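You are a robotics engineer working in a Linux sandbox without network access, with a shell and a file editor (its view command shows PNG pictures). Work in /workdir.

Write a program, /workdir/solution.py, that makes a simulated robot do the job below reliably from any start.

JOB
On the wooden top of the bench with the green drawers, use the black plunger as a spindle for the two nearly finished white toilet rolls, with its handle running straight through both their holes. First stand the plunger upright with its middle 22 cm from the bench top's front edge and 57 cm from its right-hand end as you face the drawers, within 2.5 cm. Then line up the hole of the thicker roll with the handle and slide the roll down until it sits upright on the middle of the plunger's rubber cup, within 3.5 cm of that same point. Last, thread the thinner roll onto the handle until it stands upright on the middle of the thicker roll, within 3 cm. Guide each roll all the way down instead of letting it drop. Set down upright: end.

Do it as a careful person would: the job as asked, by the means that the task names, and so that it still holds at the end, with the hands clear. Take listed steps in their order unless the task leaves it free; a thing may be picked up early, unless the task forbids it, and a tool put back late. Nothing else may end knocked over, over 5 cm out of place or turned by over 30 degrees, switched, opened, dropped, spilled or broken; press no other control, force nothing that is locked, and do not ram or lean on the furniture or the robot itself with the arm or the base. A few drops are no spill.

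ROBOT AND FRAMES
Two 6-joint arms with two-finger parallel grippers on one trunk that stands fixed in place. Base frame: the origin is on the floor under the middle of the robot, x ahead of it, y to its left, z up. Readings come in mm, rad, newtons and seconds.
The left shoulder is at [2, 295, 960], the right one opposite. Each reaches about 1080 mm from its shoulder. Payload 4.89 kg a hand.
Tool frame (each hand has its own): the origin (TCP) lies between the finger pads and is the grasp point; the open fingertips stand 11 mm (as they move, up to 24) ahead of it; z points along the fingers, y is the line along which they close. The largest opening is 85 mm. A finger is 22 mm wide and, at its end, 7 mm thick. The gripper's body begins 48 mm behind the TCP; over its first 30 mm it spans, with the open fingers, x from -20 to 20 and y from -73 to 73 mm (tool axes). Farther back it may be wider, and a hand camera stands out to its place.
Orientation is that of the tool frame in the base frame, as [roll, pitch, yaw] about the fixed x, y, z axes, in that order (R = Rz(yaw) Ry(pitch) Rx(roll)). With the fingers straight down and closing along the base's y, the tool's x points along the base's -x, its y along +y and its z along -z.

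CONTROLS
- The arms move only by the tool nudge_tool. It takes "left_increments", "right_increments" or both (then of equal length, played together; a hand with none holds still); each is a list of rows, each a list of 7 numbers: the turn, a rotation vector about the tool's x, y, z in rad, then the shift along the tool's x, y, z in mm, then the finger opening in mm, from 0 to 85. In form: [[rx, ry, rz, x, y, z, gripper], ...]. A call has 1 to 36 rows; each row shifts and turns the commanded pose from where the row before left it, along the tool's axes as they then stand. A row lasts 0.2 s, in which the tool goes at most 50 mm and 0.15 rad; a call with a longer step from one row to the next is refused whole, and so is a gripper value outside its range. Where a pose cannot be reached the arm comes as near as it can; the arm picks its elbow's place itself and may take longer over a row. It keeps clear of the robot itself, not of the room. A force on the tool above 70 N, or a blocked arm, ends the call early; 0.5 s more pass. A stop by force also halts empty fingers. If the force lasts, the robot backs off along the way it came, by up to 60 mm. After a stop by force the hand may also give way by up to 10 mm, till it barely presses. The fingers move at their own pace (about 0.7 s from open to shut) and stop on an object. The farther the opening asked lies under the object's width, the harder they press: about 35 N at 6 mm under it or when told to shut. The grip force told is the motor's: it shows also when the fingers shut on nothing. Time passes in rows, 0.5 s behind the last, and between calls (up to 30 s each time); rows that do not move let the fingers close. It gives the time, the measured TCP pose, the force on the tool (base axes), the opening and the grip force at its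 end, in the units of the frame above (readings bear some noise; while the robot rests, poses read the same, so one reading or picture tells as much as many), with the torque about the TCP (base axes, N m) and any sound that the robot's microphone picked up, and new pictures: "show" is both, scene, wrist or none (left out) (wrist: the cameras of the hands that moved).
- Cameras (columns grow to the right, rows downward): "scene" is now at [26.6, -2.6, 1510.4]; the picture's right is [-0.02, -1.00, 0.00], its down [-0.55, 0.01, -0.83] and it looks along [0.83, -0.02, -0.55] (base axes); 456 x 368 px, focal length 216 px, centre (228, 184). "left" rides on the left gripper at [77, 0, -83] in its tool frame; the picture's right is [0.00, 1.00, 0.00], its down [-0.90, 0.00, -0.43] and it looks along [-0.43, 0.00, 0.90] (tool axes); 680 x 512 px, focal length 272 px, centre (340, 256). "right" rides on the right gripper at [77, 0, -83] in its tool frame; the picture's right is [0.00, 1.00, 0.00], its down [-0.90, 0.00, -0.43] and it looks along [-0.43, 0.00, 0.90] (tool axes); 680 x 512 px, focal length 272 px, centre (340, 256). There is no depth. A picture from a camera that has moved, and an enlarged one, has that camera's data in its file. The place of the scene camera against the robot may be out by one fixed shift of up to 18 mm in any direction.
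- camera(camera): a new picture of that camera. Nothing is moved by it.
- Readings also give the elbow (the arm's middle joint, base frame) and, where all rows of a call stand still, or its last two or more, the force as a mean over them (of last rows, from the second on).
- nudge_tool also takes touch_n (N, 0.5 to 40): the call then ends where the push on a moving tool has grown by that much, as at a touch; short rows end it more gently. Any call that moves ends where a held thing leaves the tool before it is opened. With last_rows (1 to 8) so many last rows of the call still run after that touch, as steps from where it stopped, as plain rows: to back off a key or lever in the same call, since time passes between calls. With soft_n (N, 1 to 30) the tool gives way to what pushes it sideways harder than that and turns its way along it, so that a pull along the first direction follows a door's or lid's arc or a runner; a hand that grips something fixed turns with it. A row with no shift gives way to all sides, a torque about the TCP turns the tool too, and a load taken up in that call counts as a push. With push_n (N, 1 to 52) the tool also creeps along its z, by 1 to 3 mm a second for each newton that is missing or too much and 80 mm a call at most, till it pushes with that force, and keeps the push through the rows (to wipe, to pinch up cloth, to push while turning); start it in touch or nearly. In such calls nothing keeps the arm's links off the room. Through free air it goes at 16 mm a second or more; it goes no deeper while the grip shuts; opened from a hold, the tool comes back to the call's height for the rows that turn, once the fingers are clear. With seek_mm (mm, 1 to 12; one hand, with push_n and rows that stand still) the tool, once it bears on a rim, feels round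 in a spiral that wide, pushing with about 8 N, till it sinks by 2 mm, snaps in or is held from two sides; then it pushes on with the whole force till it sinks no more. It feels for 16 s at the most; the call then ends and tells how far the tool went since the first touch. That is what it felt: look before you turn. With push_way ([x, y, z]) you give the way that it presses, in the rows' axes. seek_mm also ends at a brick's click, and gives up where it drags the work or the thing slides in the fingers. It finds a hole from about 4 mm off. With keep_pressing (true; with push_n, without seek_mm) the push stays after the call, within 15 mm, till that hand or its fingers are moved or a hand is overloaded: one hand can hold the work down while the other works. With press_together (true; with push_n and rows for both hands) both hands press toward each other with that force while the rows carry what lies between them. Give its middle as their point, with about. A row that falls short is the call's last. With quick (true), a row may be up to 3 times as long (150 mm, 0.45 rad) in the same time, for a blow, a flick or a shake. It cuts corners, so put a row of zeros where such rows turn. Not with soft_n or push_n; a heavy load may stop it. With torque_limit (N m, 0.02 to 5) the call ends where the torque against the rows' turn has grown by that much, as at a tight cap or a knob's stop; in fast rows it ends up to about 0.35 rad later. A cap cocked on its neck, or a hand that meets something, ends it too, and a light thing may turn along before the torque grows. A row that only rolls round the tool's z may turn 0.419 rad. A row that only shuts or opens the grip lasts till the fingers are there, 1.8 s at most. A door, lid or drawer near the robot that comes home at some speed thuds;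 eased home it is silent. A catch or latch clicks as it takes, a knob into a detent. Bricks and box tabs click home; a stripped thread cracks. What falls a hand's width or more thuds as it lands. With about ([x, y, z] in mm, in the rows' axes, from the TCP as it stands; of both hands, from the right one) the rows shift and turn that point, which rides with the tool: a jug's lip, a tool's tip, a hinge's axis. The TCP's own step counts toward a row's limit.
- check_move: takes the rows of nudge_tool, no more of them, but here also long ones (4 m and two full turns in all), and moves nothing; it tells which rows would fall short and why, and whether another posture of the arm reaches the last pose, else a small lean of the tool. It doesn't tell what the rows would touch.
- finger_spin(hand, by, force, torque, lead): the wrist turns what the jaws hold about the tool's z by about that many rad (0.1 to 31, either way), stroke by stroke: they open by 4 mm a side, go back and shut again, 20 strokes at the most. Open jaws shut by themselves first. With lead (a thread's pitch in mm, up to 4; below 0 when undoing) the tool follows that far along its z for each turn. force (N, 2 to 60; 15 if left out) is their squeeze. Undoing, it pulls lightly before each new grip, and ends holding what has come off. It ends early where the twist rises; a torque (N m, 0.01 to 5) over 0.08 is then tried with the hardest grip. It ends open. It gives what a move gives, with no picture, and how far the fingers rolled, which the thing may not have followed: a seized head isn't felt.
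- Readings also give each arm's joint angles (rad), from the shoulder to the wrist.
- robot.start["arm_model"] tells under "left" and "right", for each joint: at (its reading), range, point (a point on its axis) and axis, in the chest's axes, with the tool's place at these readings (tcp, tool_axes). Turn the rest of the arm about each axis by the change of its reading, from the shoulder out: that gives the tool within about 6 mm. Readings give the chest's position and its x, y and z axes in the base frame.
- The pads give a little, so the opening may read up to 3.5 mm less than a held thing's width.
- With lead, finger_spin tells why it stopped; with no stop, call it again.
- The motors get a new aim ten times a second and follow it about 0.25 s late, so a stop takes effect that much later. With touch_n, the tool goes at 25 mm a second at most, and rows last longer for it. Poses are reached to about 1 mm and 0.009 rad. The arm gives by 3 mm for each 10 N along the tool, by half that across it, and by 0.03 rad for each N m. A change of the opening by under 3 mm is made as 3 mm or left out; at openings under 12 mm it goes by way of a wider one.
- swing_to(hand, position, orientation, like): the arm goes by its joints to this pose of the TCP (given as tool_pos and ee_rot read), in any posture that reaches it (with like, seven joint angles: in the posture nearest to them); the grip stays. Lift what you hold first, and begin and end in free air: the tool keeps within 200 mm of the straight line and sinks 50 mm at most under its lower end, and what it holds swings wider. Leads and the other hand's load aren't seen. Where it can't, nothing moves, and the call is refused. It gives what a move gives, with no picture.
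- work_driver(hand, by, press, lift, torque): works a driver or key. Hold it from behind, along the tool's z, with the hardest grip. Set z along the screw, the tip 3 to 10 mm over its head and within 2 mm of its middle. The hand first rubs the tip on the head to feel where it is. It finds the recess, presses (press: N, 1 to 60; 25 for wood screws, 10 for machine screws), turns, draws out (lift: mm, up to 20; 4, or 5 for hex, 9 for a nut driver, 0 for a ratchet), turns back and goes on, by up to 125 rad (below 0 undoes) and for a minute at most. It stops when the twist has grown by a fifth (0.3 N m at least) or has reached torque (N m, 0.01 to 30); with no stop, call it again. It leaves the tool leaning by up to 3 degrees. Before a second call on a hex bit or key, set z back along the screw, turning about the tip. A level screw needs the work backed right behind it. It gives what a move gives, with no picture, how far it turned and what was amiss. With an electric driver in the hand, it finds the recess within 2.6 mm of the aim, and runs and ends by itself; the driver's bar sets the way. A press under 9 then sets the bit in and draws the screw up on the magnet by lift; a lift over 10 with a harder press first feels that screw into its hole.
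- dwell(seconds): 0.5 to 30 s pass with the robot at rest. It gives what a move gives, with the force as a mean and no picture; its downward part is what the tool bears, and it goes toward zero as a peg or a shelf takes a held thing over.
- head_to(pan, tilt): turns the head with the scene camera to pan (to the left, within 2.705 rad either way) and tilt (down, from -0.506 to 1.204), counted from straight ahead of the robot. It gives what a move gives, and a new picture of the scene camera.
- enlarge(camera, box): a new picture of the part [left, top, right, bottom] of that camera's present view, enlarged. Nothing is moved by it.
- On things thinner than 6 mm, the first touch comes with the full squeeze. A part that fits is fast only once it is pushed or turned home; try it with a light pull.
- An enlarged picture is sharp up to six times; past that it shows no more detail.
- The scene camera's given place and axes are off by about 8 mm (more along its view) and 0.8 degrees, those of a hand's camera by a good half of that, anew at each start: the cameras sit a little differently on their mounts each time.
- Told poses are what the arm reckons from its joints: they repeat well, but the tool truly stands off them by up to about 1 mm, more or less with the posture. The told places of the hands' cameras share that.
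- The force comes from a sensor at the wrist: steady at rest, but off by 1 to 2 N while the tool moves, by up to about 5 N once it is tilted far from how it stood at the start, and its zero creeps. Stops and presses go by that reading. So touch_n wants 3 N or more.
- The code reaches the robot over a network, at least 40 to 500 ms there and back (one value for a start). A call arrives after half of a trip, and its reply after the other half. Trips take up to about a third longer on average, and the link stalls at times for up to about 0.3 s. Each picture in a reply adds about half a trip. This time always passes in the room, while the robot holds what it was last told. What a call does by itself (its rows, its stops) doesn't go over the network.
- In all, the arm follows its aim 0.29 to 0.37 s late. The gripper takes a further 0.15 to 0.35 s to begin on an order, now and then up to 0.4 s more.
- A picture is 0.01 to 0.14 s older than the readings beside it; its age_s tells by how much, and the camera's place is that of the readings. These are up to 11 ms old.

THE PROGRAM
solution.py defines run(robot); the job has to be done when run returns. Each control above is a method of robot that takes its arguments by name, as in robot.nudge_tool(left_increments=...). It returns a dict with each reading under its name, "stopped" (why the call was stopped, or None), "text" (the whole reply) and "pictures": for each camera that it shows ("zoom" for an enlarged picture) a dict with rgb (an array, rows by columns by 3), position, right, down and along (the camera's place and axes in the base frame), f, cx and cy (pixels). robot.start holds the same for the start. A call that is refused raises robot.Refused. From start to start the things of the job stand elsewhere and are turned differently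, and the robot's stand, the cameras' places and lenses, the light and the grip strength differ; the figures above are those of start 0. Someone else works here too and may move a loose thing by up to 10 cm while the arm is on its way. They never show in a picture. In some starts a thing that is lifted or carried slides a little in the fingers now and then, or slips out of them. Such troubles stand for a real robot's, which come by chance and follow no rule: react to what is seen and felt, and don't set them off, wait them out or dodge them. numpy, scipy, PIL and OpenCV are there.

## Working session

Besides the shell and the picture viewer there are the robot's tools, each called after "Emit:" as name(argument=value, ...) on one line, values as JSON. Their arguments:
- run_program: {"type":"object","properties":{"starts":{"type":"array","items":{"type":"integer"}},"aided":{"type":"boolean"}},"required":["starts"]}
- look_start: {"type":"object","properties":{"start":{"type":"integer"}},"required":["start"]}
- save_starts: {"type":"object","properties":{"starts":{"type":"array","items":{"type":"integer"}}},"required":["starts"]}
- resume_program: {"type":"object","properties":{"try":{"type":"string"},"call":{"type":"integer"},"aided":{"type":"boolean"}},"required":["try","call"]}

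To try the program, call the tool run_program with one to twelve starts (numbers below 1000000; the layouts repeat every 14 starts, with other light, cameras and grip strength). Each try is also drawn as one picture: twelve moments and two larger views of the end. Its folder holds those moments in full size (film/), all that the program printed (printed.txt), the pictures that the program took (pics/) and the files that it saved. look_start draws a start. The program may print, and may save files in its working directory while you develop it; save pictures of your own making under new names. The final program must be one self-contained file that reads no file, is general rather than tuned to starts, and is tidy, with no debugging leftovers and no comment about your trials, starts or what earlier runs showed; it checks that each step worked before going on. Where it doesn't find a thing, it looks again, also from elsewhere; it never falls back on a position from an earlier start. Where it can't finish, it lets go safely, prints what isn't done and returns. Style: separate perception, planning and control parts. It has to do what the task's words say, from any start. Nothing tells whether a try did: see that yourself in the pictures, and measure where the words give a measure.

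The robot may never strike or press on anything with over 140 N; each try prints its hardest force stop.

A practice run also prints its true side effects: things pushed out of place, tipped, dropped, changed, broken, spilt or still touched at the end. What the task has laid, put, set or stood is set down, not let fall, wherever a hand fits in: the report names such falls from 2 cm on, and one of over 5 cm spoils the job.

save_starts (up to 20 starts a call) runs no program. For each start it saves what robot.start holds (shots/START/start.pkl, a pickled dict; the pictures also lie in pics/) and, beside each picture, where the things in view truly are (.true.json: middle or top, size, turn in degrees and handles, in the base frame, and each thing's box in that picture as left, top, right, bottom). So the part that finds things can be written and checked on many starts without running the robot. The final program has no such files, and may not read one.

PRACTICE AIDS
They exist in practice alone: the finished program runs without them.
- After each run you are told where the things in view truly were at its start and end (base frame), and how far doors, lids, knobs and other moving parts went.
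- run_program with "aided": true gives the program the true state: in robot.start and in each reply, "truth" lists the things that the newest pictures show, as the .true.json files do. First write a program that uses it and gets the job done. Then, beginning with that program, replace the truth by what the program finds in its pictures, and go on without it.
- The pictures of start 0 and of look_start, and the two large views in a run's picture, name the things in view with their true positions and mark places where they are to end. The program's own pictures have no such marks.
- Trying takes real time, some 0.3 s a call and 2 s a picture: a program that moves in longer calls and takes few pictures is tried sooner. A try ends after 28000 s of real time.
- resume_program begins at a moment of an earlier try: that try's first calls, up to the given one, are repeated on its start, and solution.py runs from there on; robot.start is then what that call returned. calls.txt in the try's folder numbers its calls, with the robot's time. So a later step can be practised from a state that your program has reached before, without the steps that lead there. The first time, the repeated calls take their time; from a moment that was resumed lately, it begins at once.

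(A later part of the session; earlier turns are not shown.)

```bash
cd /workdir/dev; cat p1_geometry.py p2_perception.py
```

```text
"""Stand the plunger on its spot and thread the thick roll, then the thin one, onto its handle.

The file has five parts: geometry, perception, planning, control and the job itself.
Lengths are in mm and angles in rad unless degrees are named; places are in the base frame.
"""
import contextlib
import copy
import itertools
import math
from dataclasses import dataclass, replace

import cv2
import numpy as np
from scipy import ndimage
from scipy.optimize import least_squares
from scipy.spatial.distance import cdist
from scipy.spatial.transform import Rotation

# ======================================================================================
# Geometry: the job's measures, the things and the hand
# ======================================================================================

UP = np.array([0.0, 0.0, 1.0])

GOAL_FROM_FRONT = 220.0
GOAL_FROM_END = 570.0
BENCH_HEIGHT = 860.0
BENCH_DEPTH = 560.0


def unit(vector):
    return vector / np.linalg.norm(vector, axis=-1, keepdims=True)


def turn(rotation_vector):
    return Rotation.from_rotvec(rotation_vector).as_matrix()


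def turn_between(axes, other_axes):
    """The rotation vector, in the first axes, that leads to the other axes."""
    return Rotation.from_matrix(axes.T @ other_axes).as_rotvec()


def bearing(degrees):
    return np.array([math.cos(math.radians(degrees)), math.sin(math.radians(degrees)), 0.0])


def level_distance(point, other):
    return math.hypot(point[0] - other[0], point[1] - other[1])


def tool_axes(forward, dip, up=UP):
    """Tool axes with the fingers `dip` degrees under `forward`, and the camera under them."""
    along = forward * math.cos(math.radians(dip)) - up * math.sin(math.radians(dip))
    across = np.cross(up, forward)
    return np.column_stack([np.cross(across, along), across, along])


@dataclass(frozen=True, eq=False)
class Pose:
    """A place and axes of a tool."""
    position: np.ndarray
    axes: np.ndarray

    def shifted(self, shift):
        return Pose(self.position + shift, self.axes)

    def backed(self, distance):
        return self.shifted(-distance * self.axes[:, 2])

    def towards(self, other, share):
        return Pose(self.position + share * (other.position - self.position),
                    self.axes @ turn(share * turn_between(self.axes, other.axes)))

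    def steps_to(self, other, length, angle):
        return max(1, math.ceil(np.linalg.norm(other.position - self.position) / length),
                   math.ceil(np.linalg.norm(turn_between(self.axes, other.axes)) / angle))


@dataclass(frozen=True)
class Shape:
    """A round thing: its outline as (radius, height) from foot to top, and how to grip it."""
    name: str
    profile: tuple
    bore: float
    grip_opening: float = 0.0
    roughness: float = 0.0

    @property
    def height(self):
        return self.profile[-1][1]

    @property
    def radius(self):
        return self.profile[0][0]

    def radius_at(self, height):
        radii, heights = zip(*self.profile)
        return np.interp(height, heights, radii)


CUP_HEIGHT = 116.0
PLUNGER = Shape("plunger",
                ((67, 0), (66, 13), (60.5, 30), (52, 50), (41.5, 70), (33.5, 80), (23, 90),
                 (21.7, CUP_HEIGHT), (11.2, CUP_HEIGHT + 0.1), (11.2, 418), (7, 427), (0.5, 430)),
                bore=0.0, grip_opening=8.0)
THICK_ROLL = Shape("thicker roll", ((30, 0), (30, 98)), bore=20.5, grip_opening=46.0, roughness=2.5)
THIN_ROLL = Shape("thinner roll", ((21.5, 0), (21.5, 100)), bore=20.0, grip_opening=32.0)
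JUG = Shape("jug", ((35, 0), (45.5, 130)), bore=43.0)
SEAT_HEIGHT = {THICK_ROLL: CUP_HEIGHT, THIN_ROLL: CUP_HEIGHT + THICK_ROLL.height}


@dataclass(frozen=True, eq=False)
class Thing:
    """A shape at a place: the middle of its foot and the direction of its axis."""
    shape: Shape
    foot: np.ndarray
    axis: np.ndarray

    def at(self, height):
        return self.foot + height * self.axis

    @property
    def middle(self):
        return self.at(self.shape.height / 2)

    @property
    def lean(self):
        """Degrees from upright."""
        return math.degrees(math.acos(min(1.0, abs(self.axis[2]))))

    @property
    def is_lying(self):
        return self.lean > 45

    def relative_to(self, pose):
        return Thing(self.shape, (self.foot - pose.position) @ pose.axes, self.axis @ pose.axes)

    def shifted(self, shift):
        return Thing(self.shape, self.foot + shift, self.axis)

    def reversed(self):
        return Thing(self.shape, self.at(self.shape.height), -self.axis)

    def carried_by(self, pose):
        return Thing(self.shape, pose.position + pose.axes @ self.foot, pose.axes @ self.axis)

    def balls(self):
        """Rows of (x, y, z, radius) that together fill the thing."""
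        heights = np.linspace(8, self.shape.height - 8, int(self.shape.height / 14) + 1)
        balls = []
        for height, radius in zip(heights, self.shape.radius_at(heights)):
            ball = min(radius, 14.0)
            count = 1 if ball == radius else int(radius / 3.5)
            angles = np.linspace(0, 2 * math.pi, count, endpoint=False)
            ring = np.outer(np.cos(angles), self._across) + np.outer(
                np.sin(angles), np.cross(self.axis, self._across))
            centres = self.at(np.clip(height, ball, self.shape.height - ball))
            balls.append(np.c_[centres + (radius - ball) * ring, np.full(count, ball)])
        return np.vstack(balls)

    def distance(self, points):
        """How far the points lie outside the thing."""
        offsets = points - self.foot
        along = offsets @ self.axis
        out = np.linalg.norm(offsets - along[..., None] * self.axis, axis=-1)
        heights = np.linspace(0, self.shape.height, int(self.shape.height / 6))
        beside = out[..., None] - self.shape.radius_at(heights)
        return np.hypot(np.maximum(beside, 0), along[..., None] - heights).min(axis=-1)

    @property
    def _across(self):
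        return unit(np.cross(self.axis, np.eye(3)[np.argmin(np.abs(self.axis))]))


def balls_of(things):
    return np.vstack([np.empty((0, 4)), *(thing.balls() for thing in things)])


def is_on_handle(roll, plunger):
    return level_distance(roll.middle, plunger.foot) < 20 and roll.foot[2] > plunger.foot[2] + 60


@dataclass(frozen=True, eq=False)
class Bench:
    """The bench top: its front right corner, and the turn of its depth from the robot's x."""
    corner: np.ndarray
    yaw: float

    @property
    def axes(self):
        return turn(self.yaw * UP)

    def point(self, from_front, from_end, height=0.0):
        local = np.stack(np.broadcast_arrays(from_front, from_end, height), axis=-1)
        return self.corner + local @ self.axes.T

    def local(self, points):
        return (points - self.corner) @ self.axes

    @property
    def goal(self):
        return self.point(GOAL_FROM_FRONT, GOAL_FROM_END)


def hand_balls(opening):
    """Rows of (x, y, z, radius) in the tool frame that together fill the hand."""
    half = opening / 2
    ahead = 13 * (1 - (opening / 85) ** 2)
    side = [(x, half + 4.5, z + ahead, 7.5) for x in (-5, 5) for z in (4, -7, -18)]
    side += [(0, half + 13, -25 + ahead, 12), (0, half + 21, -39 + ahead, 14),
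             (0, 40 + half / 2, -57, 15), (0, 47, -76, 16), (0, half + 2, -38 + ahead, 16),
             (0, 12 + half / 3, -56, 18), (0, 22, -78, 24), (-39, 12, -100, 21)]
    middle = [(0, 0, -69, 23), (0, 0, -105, 40), (0, 0, -135, 41), (0, 0, -170, 43),
              (0, 0, -205, 45), (52, 0, -110, 14), (83, 0, -102, 24)]
    side = np.array(side, float)
    return np.vstack([side, side * (1, -1, 1, 1), middle])


def placed(balls, pose):
    return np.c_[pose.position + balls[:, :3] @ pose.axes.T, balls[:, 3]]


# ======================================================================================
# Perception: cameras, the bench, the things and the clutter
# ======================================================================================

CAMERA_PLACE = np.array([77.0, 0.0, -82.65])
CAMERA_AXES = np.column_stack([(0, 1, 0), (-0.9026, 0, -0.4305), (-0.4305, 0, 0.9026)])

# Straight edges of one half of the open gripper as its camera sees them (tool frame).
GRIPPER_EDGES = np.array([
    (10.07, 44.70, 8.88, 9.92, 50.10, 8.92),            # finger tip
    (-10.62, 42.55, -26.11, -10.62, 42.54, 3.89),       # far edge of the pad
    (-2.85, 42.54, 10.82, 7.80, 42.54, 10.64),          # front edge of the pad
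    (6.97, 63.35, -31.86, 7.05, 68.07, -33.61),         # finger's foot
    (12.24, 73.51, -41.81, 12.09, 73.18, -45.70),       # outer link
    (10.32, 9.35, -48.47, 10.24, 12.89, -48.44),        # palm
    (10.14, 1.44, -50.12, 10.09, 5.28, -49.06),         # palm's notch
    (10.98, 15.20, -50.66, 15.52, 14.57, -55.77),       # palm's side
]).reshape(-1, 2, 3)

# Edge matches: below the first a fit is rejected, above the second it is beyond doubt.
LEAST_MATCH = 0.37
SURE_MATCH = 0.48


def sample(image, pixels):
    """The image's values at (column, row) pairs of any shape."""
    flat = pixels.reshape(-1, 2).astype(np.float32)
    padded = np.resize(flat, (max(1, math.ceil(len(flat) / 1024)), 1024, 2))
    values = cv2.remap(image, padded, None, cv2.INTER_LINEAR, borderMode=cv2.BORDER_REPLICATE)
    return values.reshape((-1,) + image.shape[2:])[:len(flat)].reshape(
        pixels.shape[:-1] + image.shape[2:])


def ramp(value, none, full):
    return np.clip((value - none) / (full - none), 0, 1).astype(np.float32)


class View:
    """A picture with its camera's true place."""

    def __init__(self, picture, mount_error):
        told = np.column_stack([picture[name] for name in ("right", "down", "along")])
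        told = Rotation.from_matrix(told).as_matrix()
        self.position = np.asarray(picture["position"], float) + told @ mount_error[:3]
        self.axes = told @ turn(mount_error[3:])
        self.focal = float(picture["f"])
        self.centre = np.array([picture["cx"], picture["cy"]]) - 0.5
        self.colour = np.log(np.asarray(picture["rgb"], np.float32) + 8)
        self.size = np.array(self.colour.shape[1::-1])
        smooth = cv2.GaussianBlur(self.colour, (0, 0), 1.0)
        self.brightness = smooth.mean(axis=2)
        self.yellowness = smooth[..., 0] - smooth[..., 2]
        self.greenness = smooth[..., 1] - (smooth[..., 0] + smooth[..., 2]) / 2
        self._sight = np.full(self.colour.shape[:2], 1e5, np.float32)
        self._edges = {}
        self._masks = {}

    def blocked_by(self, balls):
        """The same view, in which what lies behind these balls counts as hidden."""
        columns, rows = np.meshgrid(*(np.arange(1.5, size, 4) for size in self.size))
        plane = (np.dstack([columns, rows]) - self.centre) / self.focal
        rays = unit(np.dstack([plane, np.ones_like(rows)])) @ self.axes.T
        sight = np.full(rows.shape, 1e5, np.float32)
        for *centre, radius in balls:
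            offset = centre - self.position
            if np.linalg.norm(offset) > radius + 12:
                along = rays @ offset
                hit = (along > 0) & (offset @ offset - along ** 2 < radius ** 2)
                sight[hit] = np.minimum(sight, along - radius - 10)[hit]
        view = copy.copy(self)
        view._sight = np.minimum(
            self._sight, cv2.resize(sight, tuple(self.size), interpolation=cv2.INTER_NEAREST))
        return view

    def project(self, points):
        """The points' pixels, and whether the camera can see them."""
        local = (points - self.position) @ self.axes
        pixels = self.centre + self.focal * local[..., :2] / np.maximum(local[..., 2:], 1.0)
        inside = (local[..., 2] > 20) & ((pixels > 2) & (pixels < self.size - 3)).all(axis=-1)
        return pixels, inside & (np.linalg.norm(local, axis=-1) < sample(self._sight, pixels))

    def edge_strength(self, pixels, normals, blur):
        """From 0 to 1: how clearly an edge with that normal (base frame) runs through a pixel."""
        if blur not in self._edges:
            smooth = cv2.GaussianBlur(self.colour, (0, 0), blur)
            dx, dy = (blur / 8 * cv2.Sobel(smooth, cv2.CV_32F, *order) for order in np.eye(2, dtype=int))
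            self._edges[blur] = np.dstack([(a * b).mean(axis=2)
                                           for a, b in ((dx, dx), (dx, dy), (dy, dy))])
        xx, xy, yy = np.moveaxis(sample(self._edges[blur], pixels), -1, 0)
        nx, ny = np.moveaxis(unit(normals @ self.axes[:, :2] + 1e-9), -1, 0)
        across = np.maximum(xx * nx * nx + 2 * xy * nx * ny + yy * ny * ny, 0)
        edge = np.maximum(np.sqrt(across) - np.sqrt(np.maximum(xx + yy - across, 0)), 0)
        return edge / (edge + 0.04)

    def mask(self, kind, bench):
        """How "wood", "white" or "black" each pixel is, judged against the bench's wood."""
        if not self._masks:
            pixels, seen = self.project(bench.point(*np.mgrid[5:300:6, 5:1200:6]))
            channels = (self.brightness, self.yellowness, self.greenness)
            values = [sample(channel, pixels[seen]) for channel in channels]
            if seen.sum() < 40:
                return None
            wooden = np.abs(values[1] - np.percentile(values[1], 75)) < 0.08
            bright, yellow, green = (channel - np.median(value[wooden])
                                     for channel, value in zip(channels, values))
            self._masks = {
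                "white": ramp(yellow, -0.07, -0.17) * ramp(bright, -0.9, -0.6),
                "black": ramp(bright, -0.55, -0.9) * ramp(yellow, -0.04, -0.12),
                "wood": ((yellow > -0.085) & (yellow - 3 * green < 0.14) & (np.abs(green) < 0.04)
                         & (bright > -0.95)).astype(np.float32)}
        return self._masks[kind]


def find_mount_error(picture):
    """How a hand's camera truly sits on its mount, from the outline of the open gripper."""
    grey = cv2.GaussianBlur(np.asarray(picture["rgb"], np.float32).mean(axis=2), (0, 0), 0.7)
    centre = np.array([picture["cx"], picture["cy"]]) - 0.5
    edges = np.vstack([GRIPPER_EDGES, GRIPPER_EDGES[:, ::-1] * (1, -1, 1)])
    shares = np.linspace(0, 1, 7)[:, None]
    points = (edges[:, :1] * (1 - shares) + edges[:, 1:] * shares).reshape(-1, 3)
    ahead = points + np.repeat(edges[:, 1] - edges[:, 0], len(shares), axis=0) / 100

    def project(shift, rotation, where=points):
        local = ((where - CAMERA_PLACE) @ CAMERA_AXES - shift) @ turn(rotation)
        return centre + picture["f"] * local[..., :2] / local[..., 2:]

    error = np.zeros(6)
    along = unit(project(error[:3], error[3:], ahead) - project(error[:3], error[3:]))
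    outward = np.c_[along[:, 1], -along[:, 0]]
    shifts = np.mgrid[-11:11.1, -11:11.1, -15:15.1:1.5].reshape(3, -1).T
    pixels = project(shifts[:, None], error[3:])
    contrast = sample(grey, pixels + 5 * outward) - sample(grey, pixels - 5 * outward)
    error[:3] = shifts[np.clip(contrast, -50, 50).mean(axis=1).argmax()]
    spread = np.array([4, 4, 4, 0.006, 0.006, 0.006])
< truncated lines 358-415 >
        offsets = self.eye - self.feet
        self.eye_height = (offsets * self.axes).sum(axis=-1)
        beside = offsets - self.eye_height[..., None] * self.axes
        self.eye_radius = np.linalg.norm(beside, axis=-1) + 1e-6
        self.facing = beside / self.eye_radius[..., None]
        self.sideways = np.cross(self.axes, self.facing)
        parts = [self._side(low, high, spacing)
                 for low, high in zip(shape.profile, shape.profile[1:]) if high[1] - low[1] > 5]
        parts.append(self._rim(shape.radius, 0, -1, spacing))
        if shape.bore:
            parts.append(self._rim(*shape.profile[-1], 1, spacing))
        self.outer_count = sum(part[0].shape[1] for part in parts)
        if shape.bore:
            parts += [self._rim(shape.bore, height, end, spacing, bore=True)
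                      for height, end in ((0, -1), (shape.height, 1))]
        self.points, self.normals, self.valid = (np.concatenate(part, axis=1) for part in zip(*parts))

    def _outward(self, cosine, sine):
        return cosine[..., None] * self.facing + sine[..., None] * self.sideways

    def _side(self, low, high, spacing):
        count = max(1, round((high[1] - low[1]) / spacing))
        shares = np.tile((np.arange(count) + 0.5) / count, 2)
        radius, height = (a + shares * (b - a) for a, b in zip(low, high))
        slope = (low[0] - high[0]) / (high[1] - low[1])
        cosine = (radius - slope * (self.eye_height - height)) / self.eye_radius
        sine = np.repeat((-1, 1), count) * np.sqrt(np.maximum(1 - cosine ** 2, 0))
        outward = self._outward(np.clip(cosine, -1, 1), sine)
        points = self.feet + height[:, None] * self.axes + radius[:, None] * outward
        return points, unit(outward + slope * self.axes), np.abs(cosine) < 1

    def _rim(self, radius, height, end, spacing, bore=False):
        angles = np.linspace(0, 2 * math.pi, int(2 * math.pi * radius / spacing), endpoint=False)
        outward = self._outward(np.cos(angles), np.sin(angles))
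        points = self.feet + height * self.axes + radius * outward
        normals = unit(np.cross(np.cross(self.axes, outward), points - self.eye) + 1e-9)
        normals *= np.sign((normals * (outward + end * self.axes)).sum(axis=-1, keepdims=True))
        end_on = end * (self.eye_height - height) / self.eye_radius
        side_seen = self.eye_radius * np.cos(angles) > radius
        valid = np.broadcast_to(end_on > 0.15, side_seen.shape) if bore else (end_on > 0) != side_seen
        return points, normals, valid


def edge_match(shape, views, feet, axes, step, covered=False, squash=np.eye(3)):
    """From 0 to 1 for each place: how well the shape's outline lies on edges in the views.

    `covered` leaves out the part of the handle that rolls may hide; `squash` flattens the shape.
    """
    total, count = 0.0, 4.0
    for view in views:
        outline = Outline(shape, view, feet, axes)
        offsets = outline.points - outline.feet
        pixels, seen = view.project(outline.feet + offsets @ squash)
        seen &= outline.valid
        if covered:
            heights = (offsets * outline.axes).sum(axis=-1)
            seen &= (heights < CUP_HEIGHT) | (heights > SEAT_HEIGHT[THIN_ROLL] + THIN_ROLL.height)
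        scale = view.focal / np.linalg.norm(feet.mean(axis=0) - view.position)
        blur = 0.8 * 2 ** int(np.clip(round(math.log2(0.75 * max(step, shape.roughness) * scale)), 0, 3))
        total = total + (view.edge_strength(pixels, outline.normals, blur) * seen).sum(axis=1)
        count = count + seen.sum(axis=1)
    return total / np.maximum(count, np.median(count))


def colour_match(shape, views, bench, feet, axes):
    """For each place: how much more of the shape's colour lies inside its outline than outside."""
    total, count = np.zeros(len(feet)), 10.0
    for view in views:
        mask = view.mask("white" if shape.bore else "black", bench)
        if mask is None:
            continue
        outline = Outline(shape, view, feet, axes, spacing=14.0)
        points, normals, valid = (part[:, :outline.outer_count] for part in
                                  (outline.points, outline.normals, outline.valid))
        heights = ((points - outline.feet) * outline.axes).sum(axis=-1)
        (outer, seen), (inner, too), (deep, _) = (view.project(points + offset * normals)
                                                  for offset in (6, -5, -15))
        seen &= too & valid & (heights < CUP_HEIGHT)
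        inside = (sample(mask, inner) + sample(mask, deep)) / 2
        total += ((inside - 0.8 * sample(mask, outer)) * seen).sum(axis=1)
        count = count + seen.sum(axis=1)
    return total / count


def fit_thing(guess, views, shifts, tilts=(), pivot=None, coarse=3.0, **looks):
    """Move the guess until its outline lies best on the views' edges.

    `shifts` holds (direction, reach in mm) and `tilts` holds (hinge axis, reach in degrees);
    the hinges run through the point of the axis at the height `pivot`.
    Returns the thing and its edge match.
    """
    shape = guess.shape
    pivot = shape.height / 2 if pivot is None else pivot
    lever = max(pivot, shape.height - pivot)
    twists = np.array([np.r_[direction, 0, 0, 0] for direction, _ in shifts]
                      + [np.r_[0, 0, 0, hinge / lever] for hinge, _ in tilts])
    reaches = np.array([reach for _, reach in shifts]
                       + [math.radians(reach) * lever for _, reach in tilts])

    def places(amounts):
        twist = amounts @ twists
        axes = Rotation.from_rotvec(twist[:, 3:]).apply(guess.axis)
        return guess.at(pivot) + twist[:, :3] - pivot * axes, axes

    def matches(amounts, step):
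        chunks = np.array_split(amounts, math.ceil(len(amounts) / 600))
        edges = [edge_match(shape, views, *places(chunk), step, **looks) for chunk in chunks]
        tilting = np.minimum(np.abs(amounts[:, len(shifts):]), 5).sum(axis=1)
        return np.concatenate(edges) - 0.004 * tilting

    def climb(best, step):
        around = np.array(list(itertools.product((0, -step, step), repeat=len(reaches))))
        for _ in range(5):
            grid = np.clip(best + around, -reaches, reaches)
            index = matches(grid, step).argmax()
            best = grid[index]
            if index == 0:
                break
        return best

    def scan(best, index):
        line = np.tile(best, (int(2 * reaches[index]) + 1, 1))
        line[:, index] = np.linspace(-reaches[index], reaches[index], len(line))
        line = np.vstack([best, line])
        return line[matches(line, 1.0).argmax()]

    grid = np.array(list(itertools.product(
        *(coarse * np.arange(-(reach // coarse), reach // coarse + 1) for reach in reaches))))
    best = climb(climb(grid[matches(grid, coarse).argmax()], coarse / 2), coarse / 4)
    for index in range(len(reaches)):
        best = scan(best, index)
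    best = climb(climb(best, 0.7), 0.3)[None]
    feet, axes = places(best)
    return Thing(shape, feet[0], axes[0]), matches(best, 0.3)[0]


def refit_resting(guess, views, covered=False):
    """Refine a thing that stands or lies on something level."""
    shifts = [(direction, 12) for direction in np.eye(3)[:2]]
    return fit_thing(guess, views, shifts, [(UP, 14)] if guess.is_lying else [], covered=covered)


def refit_held(load, tool, gap, views):
    """Refine a load between the fingers: they keep it centred, but it may slide, tip and flatten."""
    shape, between = load.shape, np.array([1, 0, 1])
    guess = Thing(shape, load.foot * between, unit(load.axis * between)).carried_by(tool)
    closing = tool.axes[:, 1]
    forward = np.cross(closing, guess.axis)
    pivot = (tool.position - guess.foot) @ guess.axis
    flattening = max(0.0, 1 - 1.02 * gap / (2 * shape.radius_at(pivot)))
    tipping = 12 if shape.bore else 6

    def fit(scale):
        return fit_thing(guess, views, [(forward, 15 * scale), (guess.axis, 30 * scale), (closing, 2.5)],
                         [(closing, tipping * scale ** 1.5), (forward, tipping / 8)], pivot,
                         coarse=3 * scale, squash=np.eye(3) - flattening * np.outer(closing, closing))

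    near = fit(1)
    if near[1] > SURE_MATCH:
        return near
    far = fit(2)
    return far if far[1] > near[1] + 0.03 else near


def colour_of(thing, views, bench):
    return colour_match(thing.shape, views, bench, thing.foot[None], thing.axis[None])[0]


def search_bench(shape, views, bench, others=(), lying=False):
    """Look for the shape all over the near part of the bench. Returns the thing or None."""
    spots = bench.point(*np.mgrid[0:480:7, 0:1300:7]).reshape(-1, 3)
    middles = spots + UP * (shape.radius if lying else 35)
    coloured, count = np.zeros(len(spots)), 0.5
    for view in views:
        mask = view.mask("white" if shape.bore else "black", bench)
        if mask is not None:
            pixels, seen = view.project(middles)
            coloured, count = coloured + sample(mask, pixels) * seen, count + seen
    likely = coloured / count > 0.4
    if not likely.any():
        return None
    directions = [bearing(degrees) for degrees in range(0, 180, 15)] if lying else [UP]
    axes = np.repeat(directions, likely.sum(), axis=0)
    feet = (np.tile(middles[likely], (len(directions), 1)) - axes * shape.height / 2
            if lying else spots[likely])
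    chunks = np.array_split(np.arange(len(feet)), math.ceil(len(feet) / 2000))
    scores = np.concatenate([colour_match(shape, views, bench, feet[chunk], axes[chunk])
                             for chunk in chunks])
    middles = feet + axes * shape.height / 2
    for other in others:
        scores[other.distance(middles) < shape.radius / 2] = 0
    finds = []
    while len(finds) < 4 and scores.max() > 0.2:
        index = scores.argmax()
        scores[np.linalg.norm(middles - middles[index], axis=1) < 30] = 0
        thing, edges = refit_resting(Thing(shape, feet[index], axes[index]), views, covered=True)
        finds.append((edges, colour_of(thing, views, bench), thing))
    LOG("search", shape=shape.name, lying=lying, finds=[(round(f[0], 2), round(f[1], 2)) for f in finds])
    least_edges, least_colour = (0.22, 0.65) if shape is JUG else (SURE_MATCH, 0.45)
    finds = [find for find in finds if find[0] > least_edges and find[1] > least_colour]
    return max(finds, key=lambda find: find[0] * find[1])[-1] if finds else None


def find_on_handle(shape, views, bench, plunger):
    """The roll on its seat on the handle, or None where the handle is bare there."""
    guess = Thing(shape, plunger.at(SEAT_HEIGHT[shape]), UP)
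    white, count = 0.0, 3.0
    for view in views:
        mask = view.mask("white", bench)
        if mask is not None:
            pixels, seen = view.project(guess.at(np.linspace(15, 60, 10)[:, None]))
            white, count = white + sample(mask, pixels)[seen].sum(), count + seen.sum()
    roll, match = fit_thing(guess, views, [(direction, 12) for direction in np.eye(3)])
    LOG("seat", thing=roll, match=match, white=white / count)
    return roll if white / count > 0.55 and match > LEAST_MATCH else None


def find_things(views, bench, thorough=False):
    """The plunger, the rolls and the jug by their shapes, as far as the views show them."""
    plunger = search_bench(PLUNGER, views, bench)
    things = {} if plunger is None else {PLUNGER: plunger}
    for shape in (THICK_ROLL, THIN_ROLL):
        roll = plunger and find_on_handle(shape, views, bench, plunger)
        roll = roll or search_bench(shape, views, bench, things.values())
        if thorough:
            roll = roll or search_bench(shape, views, bench, things.values(), lying=True)
        if roll:
            things[shape] = roll
    jug = search_bench(JUG, views, bench, things.values())
    return things if jug is None else {**things, JUG: jug}


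def with_same_top(roll, before):
    """A lying roll with its axis towards the end that was up: it topples away from where it stood."""
    towards_top = before.axis if before.is_lying else roll.middle - before.middle
    return roll.reversed() if roll.is_lying and roll.axis @ towards_top < 0 else roll


class Clutter:
    """What else is on the bench: all the space through which no view sees bare wood."""
    CELL = 6.0
    CELLS = (90, 230, 60)
    LOW_CELLS = 11

    def __init__(self, views, bench, things):
        self.bench = bench
        levels = self.CELL * np.arange(self.CELLS[2])
        floor = bench.point(*(self.CELL * np.indices(self.CELLS[:2])))
        solid, shown = np.ones(self.CELLS, bool), np.zeros(self.CELLS[:2], bool)
        for view in views:
            view = view.blocked_by(balls_of(things) + (0, 0, 0, 5))
            shown |= view.project(floor)[1]
            self._carve(solid, view, floor)
        standing = np.logical_and.accumulate(solid, axis=2).sum(axis=2)
        low = solid[..., :self.LOW_CELLS + 1]
        propped_up = np.logical_or.accumulate(low[..., ::-1], axis=2).sum(axis=2) * ~low[..., -1]
        heights = self.CELL * np.maximum(standing, propped_up)
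        for thing in things:
            balls = thing.balls()
            beside = cdist(floor[..., :2].reshape(-1, 2), balls[:, :2]) - balls[:, 3]
            beside = beside.min(axis=1).reshape(heights.shape)
            heights[beside < np.where(shown, 12, 60)] = 0
            heights = np.where(beside < 60, ndimage.grey_opening(heights, size=3), heights)
        heights[:3], heights[:, :3] = heights[3], heights[:, 3:4]
        heights = ndimage.grey_opening(heights, size=2)
        # The rim of a clear vessel hardly shows, so tall things count as taller and wider.
        tall = ndimage.grey_dilation(np.where(heights > 78, heights + 25, 0), size=5)
        self.heights = np.maximum(np.where(heights > 12, heights + 6, 0), tall)
        empty = levels >= self.heights[..., None]
        self._room = self.CELL * (ndimage.distance_transform_edt(empty) - 0.5)

    def _carve(self, solid, view, floor):
        wood = view.mask("wood", self.bench)
        if wood is None:
            return
        wood = cv2.erode(wood, np.ones((3, 3)))
        for index, layer in enumerate(np.moveaxis(solid, 2, 0)):
            points = floor[layer] + index * self.CELL * UP
            pixels, seen = view.project(points)
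            rays = points - view.position
            reach = index * self.CELL / np.maximum(-rays[:, 2:], 1e-3)
            beyond = self.bench.local(points + reach * rays)
            on_top = (beyond[:, :2] > -1).all(axis=1) & (beyond[:, 0] < BENCH_DEPTH)
            layer[layer.copy()] = ~(seen & on_top & (sample(wood, pixels) > 0.9))

    def distance(self, points):
        cells = self.bench.local(points) / self.CELL
        inside = np.clip(cells, 0, np.array(self.CELLS) - 1)
        within = ndimage.map_coordinates(self._room, inside.T, order=1)
        return np.hypot(np.maximum(within, 0), self.CELL * np.linalg.norm(cells - inside, axis=1))
```

```bash
cd /workdir/dev; cat p3_planning.py
```

```text
# ======================================================================================
# Planning: reach, clearance, routes, grips and places
# ======================================================================================

# The furniture round the bench top, in the bench's own axes.
CUPBOARD_FROM_FRONT = 295.0
CUPBOARD_ABOVE_TOP = 485.0
ROOM_PAST_END = 150.0

ROBOT_TRUNK = np.array([(0, 0, z, 115) for z in range(900, 1560, 90)], float)

WIDE_OPEN = 85.0
ROUTE_MARGIN = 18.0
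GRIP_MARGIN = 4.0
APPROACH = (170.0, 120.0, 80.0, 45.0, 0.0)
ROLL_GRIP_HEIGHT = 72.0
HANDLE_GRIP_HEIGHT = 230.0
LIFT = 55.0
OVER_HANDLE = 32.0


class Setback(Exception):
    """A step didn't go as planned; the job looks again and goes on from what it sees."""

    def __init__(self, reason, lost=None):
        super().__init__(reason)
        self.lost = lost


class ArmModel:
    """The kinematics and the bulk of one arm."""

    def __init__(self, model, chest, tool):
        self.used = [index for index, axis in enumerate(model["axis"]) if any(axis)]
        self.zero, limits, points, axes = (np.array(model[name], float)[self.used]
                                           for name in ("at", "range", "point", "axis"))
        self.low, self.high = limits.T
        self.points = chest.position + points @ chest.axes.T
        self.axes = unit(axes) @ chest.axes.T
        self.tool = tool

    def _frames(self, joints):
        """The joints' points and axes, and the tool's pose."""
        rotation, shift = np.eye(3), np.zeros(3)
        points, axes = np.empty((2, len(joints), 3))
        for index, step in enumerate(turn(self.axes * (joints - self.zero)[:, None])):
            point = self.points[index]
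            points[index], axes[index] = rotation @ point + shift, rotation @ self.axes[index]
            shift = shift + rotation @ (point - step @ point)
            rotation = rotation @ step
        return points, axes, Pose(rotation @ self.tool.position + shift, rotation @ self.tool.axes)

    def solve(self, pose, joints):
        """The joint angles for the pose that lie next to the given ones, or None."""
        lever = 300.0
        for _ in range(25):
            points, axes, tool = self._frames(joints)
            miss = np.r_[pose.position - tool.position,
                         lever * tool.axes @ turn_between(tool.axes, pose.axes)]
            if np.linalg.norm(miss) < 1:
                return joints
            effect = np.c_[np.cross(axes, tool.position - points), lever * axes]
            step = np.linalg.solve(effect @ effect.T + 50 * np.eye(len(joints)), effect @ miss)
            joints = np.clip(joints + step * min(1, 0.4 / np.abs(step).max()), self.low, self.high)
        return None

    def has_play(self, joints, angle, distance):
        """Whether the joints keep the angle from their limits, and the hand the distance from the arm."""
        points, _, tool = self._frames(joints)
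        forearm = np.c_[np.vstack([np.linspace(points[2], points[3], 12), points[4]]), np.full(13, 46)]
        hand = hand_balls(WIDE_OPEN)
        return (min((joints - self.low).min(), (self.high - joints).min()) > angle
                and gap_between(placed(hand[hand[:, 2] > -125], tool), forearm) > distance)

    @staticmethod
    def awkwardness(joints):
        """How far the wrist is from straight, and how far the elbow is stretched."""
        return abs(joints[4] - math.pi / 2) + 0.3 * abs(joints[5]) + max(0, 0.8 - joints[2])

    def balls(self, joints):
        points, _, tool = self._frames(joints)
        _, shoulder, elbow, forearm_end, wrist, flange = points
        inward = unit(wrist - forearm_end)
        knuckle = flange - 100 * tool.axes[:, 2]
        links = ((shoulder, elbow + 131 * inward, 60), (elbow + 131 * inward, elbow, 62),
                 (elbow, forearm_end, 45), (forearm_end - 25 * inward, wrist, 46),
                 (wrist + (wrist - knuckle) / 4, knuckle, 46),
                 (knuckle - 25 * tool.axes[:, 2], knuckle, 46))
        return np.vstack([np.linspace(np.r_[start, radius], np.r_[end, radius],
                                      int(np.linalg.norm(end - start) / 45) + 2)
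                          for start, end, radius in links])


@dataclass(frozen=True, eq=False)
class Limb:
    """An arm as the planner sees it; `load` is what it holds, in the tool frame."""
    name: str
    model: ArmModel
    joints: np.ndarray
    pose: Pose
    opening: float
    load: Thing = None

    def at(self, pose):
        """The same arm at another pose, or None where that is out of reach."""
        joints = self.model.solve(pose, self.joints)
        return None if joints is None else replace(self, joints=joints, pose=pose)

    def holding(self, load):
        return replace(self, load=load, opening=load.shape.grip_opening + 6)

    def balls(self):
        return np.vstack([self.model.balls(self.joints), placed(hand_balls(self.opening), self.pose)])


def gap_between(balls, others):
    return (cdist(balls[:, :3], others[:, :3]) - balls[:, 3:] - others[:, 3]).min()


@dataclass(frozen=True, eq=False)
class Room:
    """All that an arm has to keep clear of. Until the clutter is known, the bench counts as full."""
    bench: Bench
    clutter: Clutter = None
    things: tuple = ()
    other_arm: np.ndarray = None

    def without(self, *shapes):
        return replace(self, things=tuple(t for t in self.things if t.shape not in shapes))

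    def furniture_gaps(self, balls):
        def from_corner(first, second):
            return np.where((first > 0) & (second > 0), np.hypot(first, second),
                            np.maximum(first, second))

        front, end, height = self.bench.local(balls[:, :3]).T
        gaps = [from_corner(-10 - front, height), BENCH_DEPTH - front, end + ROOM_PAST_END,
                from_corner(CUPBOARD_FROM_FRONT - front, CUPBOARD_ABOVE_TOP - height)]
        if self.clutter is None:
            gaps.append(from_corner(50 - front, height - PLUNGER.height))
        return np.min(gaps, axis=0) - balls[:, 3]

    def loose_gaps(self, balls):
        gaps = [thing.distance(balls[:, :3]) for thing in self.things]
        if self.clutter is not None:
            gaps.append(self.clutter.distance(balls[:, :3]))
        return np.min(gaps + [np.full(len(balls), np.inf)], axis=0) - balls[:, 3]

    def gaps(self, limb, resting=False):
        """The arm's distances from the furniture and from all else. A resting load may touch down."""
        balls = limb.balls()
        furniture = self.furniture_gaps(balls).min()
        if limb.load is not None:
            load = limb.load.carried_by(limb.pose).balls()
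            balls = np.vstack([balls, load])
            if not resting:
                furniture = min(furniture, self.furniture_gaps(load).min())
        robot = ROBOT_TRUNK if self.other_arm is None else np.vstack([ROBOT_TRUNK, self.other_arm])
        return furniture, min(self.loose_gaps(balls).min(), gap_between(balls, robot) - 20)

    def clearance(self, limb):
        return min(self.gaps(limb))

    def merit(self, limb, poses, resting=False):
        """How roomy and easy the worst of these poses is; None where one of them won't do."""
        merits = []
        for pose in poses:
            limb = limb.at(pose)
            if limb is None or not limb.model.has_play(limb.joints, 0.25, 44):
                return None
            furniture, rest = self.gaps(limb, resting)
            if min(furniture, rest) < GRIP_MARGIN:
                return None
            merits.append(min(rest, 2 * furniture, 35) - 9 * limb.model.awkwardness(limb.joints))
        return min(merits)


def sweep(room, limb, goal, margin):
    """The arm after a straight move to the goal, or None where that isn't clear."""
    start, steps = limb.pose, limb.pose.steps_to(goal, 20, 0.1)
    for step in range(1, steps + 1):
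        limb = limb.at(start.towards(goal, step / steps))
        if not (limb and limb.model.has_play(limb.joints, 0.05, 38) and room.clearance(limb) >= margin):
            return None
    return limb


def plan_route(room, limb, goal):
    """The poses of the shortest clear way to the goal over a few turning points, or None."""
    arrival = limb.at(goal)
    if arrival is None or room.clearance(arrival) < GRIP_MARGIN - 1:
        return None
    margin = min(ROUTE_MARGIN, room.clearance(limb) - 2, room.clearance(arrival) - 2)

    def turning_points(pose, other):
        front, _, height = room.bench.local(pose.position)
        levels = {height, height + 90, 330, 520, room.bench.local(other.position)[2]}
        return [pose.shifted(room.bench.axes @ (back, 0, level - height))
                for level in levels if level >= height for back in (0, min(-120, -90 - front))]

    def length(poses):
        return sum(np.linalg.norm(b.position - a.position) for a, b in itertools.pairwise(poses))

    ways = [[limb.pose, first, last, goal] for first in turning_points(limb.pose, goal)
            for last in turning_points(goal, limb.pose)]
    swept = {}
    for way in sorted(ways, key=length):
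        reached = limb
        for leg in itertools.pairwise(way):
            if leg not in swept:
                swept[leg] = sweep(room, reached, leg[1], margin)
            reached = swept[leg]
            if reached is None:
                break
        else:
            return [b for a, b in itertools.pairwise(way) if length((a, b)) > 1e-6] or [goal]
    return None


def stood_off(grip, distance):
    """A pose on the way in to a grip: behind it and above it."""
    return grip.shifted(distance * unit(0.7 * UP - grip.axes[:, 2]))


def upright_pose(load, foot, heading):
    """The tool's pose, pointing along the heading, at which its load stands upright on `foot`."""
    across = unit(np.array([0, 1, 0]) - load.axis[1] * load.axis)
    in_tool = np.column_stack([np.cross(across, load.axis), across, load.axis])
    axes = turn(math.radians(heading) * UP) @ in_tool.T
    return Pose(foot - axes @ load.foot, axes)


def off_bench(point):
    """The point, raised until fingers that point down keep off the bench."""
    return point + max(0.0, BENCH_HEIGHT + 32 - point[2]) * UP


def possible_grips(thing, height, steep):
    """Pairs of a tool pose and its drawback. Only the grips that aren't steep pass the handle."""
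    if thing.is_lying:
        for dip, extra in itertools.product((38, 24, 10, 0), (0, 12, -15, -30)):
            yield Pose(off_bench(thing.at(height + extra)), tool_axes(-UP, dip, thing.axis)), abs(extra) / 2
        return
    dips = ((55, 0), (68, 0), (80, 0), (90, 0)) if steep else ((40, 0), (32, 2), (25, 8))
    for (dip, drawback), heading in itertools.product(dips, range(-165, 181, 15)):
        if dip >= 80 or abs(heading) <= 90:
            yield Pose(thing.at(height + 8 * steep), tool_axes(bearing(heading), dip)), drawback


@dataclass(frozen=True, eq=False)
class Picking:
    """How an arm takes a thing: its fingers' spread, and its stops on the way in to the grip."""
    arm: str
    grip: Pose
    spread: float
    approach: tuple


@dataclass(frozen=True, eq=False)
class Placing:
    """Where a load is stood, and the heading of the hand that brings it down."""
    foot: np.ndarray
    threading: bool = False
    heading: float = 0.0

    @property
    def rise(self):
        """From how far above its place the load comes straight down."""
        return BENCH_HEIGHT + PLUNGER.height + OVER_HANDLE - self.foot[2] if self.threading else LIFT

    def pose(self, load, height=0.0):
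        return upright_pose(load, self.foot + height * UP, self.heading)


def best_of(options):
    """Of pairs of a merit and a plan, the best one; None where there are none."""
    return max(options, key=lambda option: option[0], default=None)


def plan_picking(room, limb, grip, spreads):
    """The best way in to the grip with its merit, or None."""
    limb, options = limb.at(grip), []
    if limb is None:
        return None
    for spread, approach in itertools.product(spreads, (APPROACH, APPROACH[2:])):
        poses = [stood_off(grip, distance) for distance in approach[::-1]] + [grip.shifted(LIFT * UP)]
        merit = room.merit(replace(limb, opening=spread), poses)
        if merit is not None:
            options.append((merit - 10 * (spread < WIDE_OPEN) - 25 * (approach != APPROACH),
                            Picking(limb.name, grip, spread, approach)))
    return best_of(options)


def plan_placing(room, limb, place):
    """The best way to bring the arm's load down on the place with its merit, or None."""
    options = []
    for heading in range(-60, 61, 15):
        placing = replace(place, heading=heading)
        poses = [placing.pose(limb.load, share * place.rise) for share in (1, 0.5, 0)]
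        lowering = room.merit(limb, poses, resting=True)
        if lowering is not None:
            leaving = room.merit(replace(limb, load=None, opening=WIDE_OPEN),
                                 [stood_off(poses[-1], distance) for distance in APPROACH[::2]])
            if leaving is not None:
                options.append((min(lowering, leaving), placing))
    return best_of(options)


def plan_transfer(pick_room, place_room, limbs, thing, grips, place):
    """The best picking and placing for taking the thing to the place, or None."""
    spreads = [WIDE_OPEN, 2 * thing.shape.radius + 14] if thing.shape.bore else [WIDE_OPEN]
    options, placings = [], {}
    for limb, (grip, drawback) in itertools.product(limbs, grips):
        picking = plan_picking(pick_room, limb, grip, spreads)
        if picking is None:
            continue
        load = thing.relative_to(grip)
        key = limb.name, tuple(np.round(load.foot))
        if key not in placings:
            placings[key] = plan_placing(place_room, limb.holding(load), place)
        if placings[key] is not None:
            merits, plan = zip(picking, placings[key])
            sideways = abs(grip.position[1] - limb.model.points[0, 1])
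            options.append((sum(merits) - drawback - 0.04 * sideways, plan))
    return best_of(options)[1] if options else None


def plan_shove(room, limbs, roll, shift):
    """The best way to set the fingertips behind a lying roll to push it along its axis, or None."""
    others, way = room.without(roll.shape), unit(shift)
    gaps = [others.loose_gaps(roll.shifted(share * shift).balls()).min() for share in np.linspace(0, 1, 8)]
    if min(gaps) < min(gaps[0] - 3, GRIP_MARGIN) or room.bench.local(roll.middle + shift)[:2].min() < 60:
        return None
    spread = roll.shape.bore + roll.shape.radius - 7
    options = []
    for limb, side, dip, behind in itertools.product(limbs, (way, -way), (-30, -15, 0, 15, 30), (20, 32)):
        start = Pose(off_bench(roll.middle - (roll.shape.height / 2 + behind) * way),
                     tool_axes(-UP, dip, side))
        picking = plan_picking(room, limb, start, [spread])
        if picking is not None:
            end = start.shifted(shift + 8 * way)
            pushing = others.merit(replace(limb, opening=spread),
                                   [start.towards(end, 0.5), end, stood_off(end, APPROACH[2])])
            if pushing is not None:
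                options.append((min(picking[0], pushing) - behind - abs(dip) / 3, picking[1]))
    return best_of(options)[1] if options else None


def plan_watching(room, limb, target, heading):
    """Poses from which the arm's camera sees the target, best across the other hand's heading."""
    options = []
    for side, distance, dip in itertools.product(range(-90, 91, 10), (170, 240, 400), (30, 45)):
        pose = Pose(target - distance * bearing(side) + (dip - 30) / 60 * distance * UP,
                    tool_axes(bearing(side), dip))
        merit = room.merit(limb, [pose])
        if merit is not None:
            crossing = abs(math.sin(math.radians(side - heading)))
            options.append((merit + 40 * crossing + 40 * (crossing > 0.75) - distance / 20 - dip / 10, pose))
    return [pose for _, pose in sorted(options, key=lambda option: -option[0])]


def passes_handle(limb, placing):
    """Whether the body of the hand keeps off the handle when it slides its roll down."""
    hand = hand_balls(limb.opening)
    body = placed(hand[hand[:, 2] < -50], placing.pose(limb.load))
    beside = np.linalg.norm((body[:, :3] - placing.foot)[:, :2], axis=1) - body[:, 3]
    return beside.min() > PLUNGER.radius_at(PLUNGER.height / 2) - 1


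def free_spots(room, roll):
    """Some places for the roll with room all round, off the goal and the edge; the best first."""
    spots = room.bench.point(*np.mgrid[90:220:20, 120:1000:20]).reshape(-1, 3)
    space = np.minimum(room.loose_gaps(np.c_[spots + 10 * UP, np.zeros(len(spots))]),
                       np.linalg.norm(spots - room.bench.goal, axis=1) - PLUNGER.radius)
    merits = np.minimum(space, 100) - 0.1 * np.linalg.norm((spots - roll.middle)[:, :2], axis=1)
    chosen = []
    for index in np.argsort(-merits):
        if space[index] > 55 and all(level_distance(spots[index], other) > 70
                                     for other in (roll.foot, *chosen)):
            chosen.append(spots[index])
    return chosen[:8]
```

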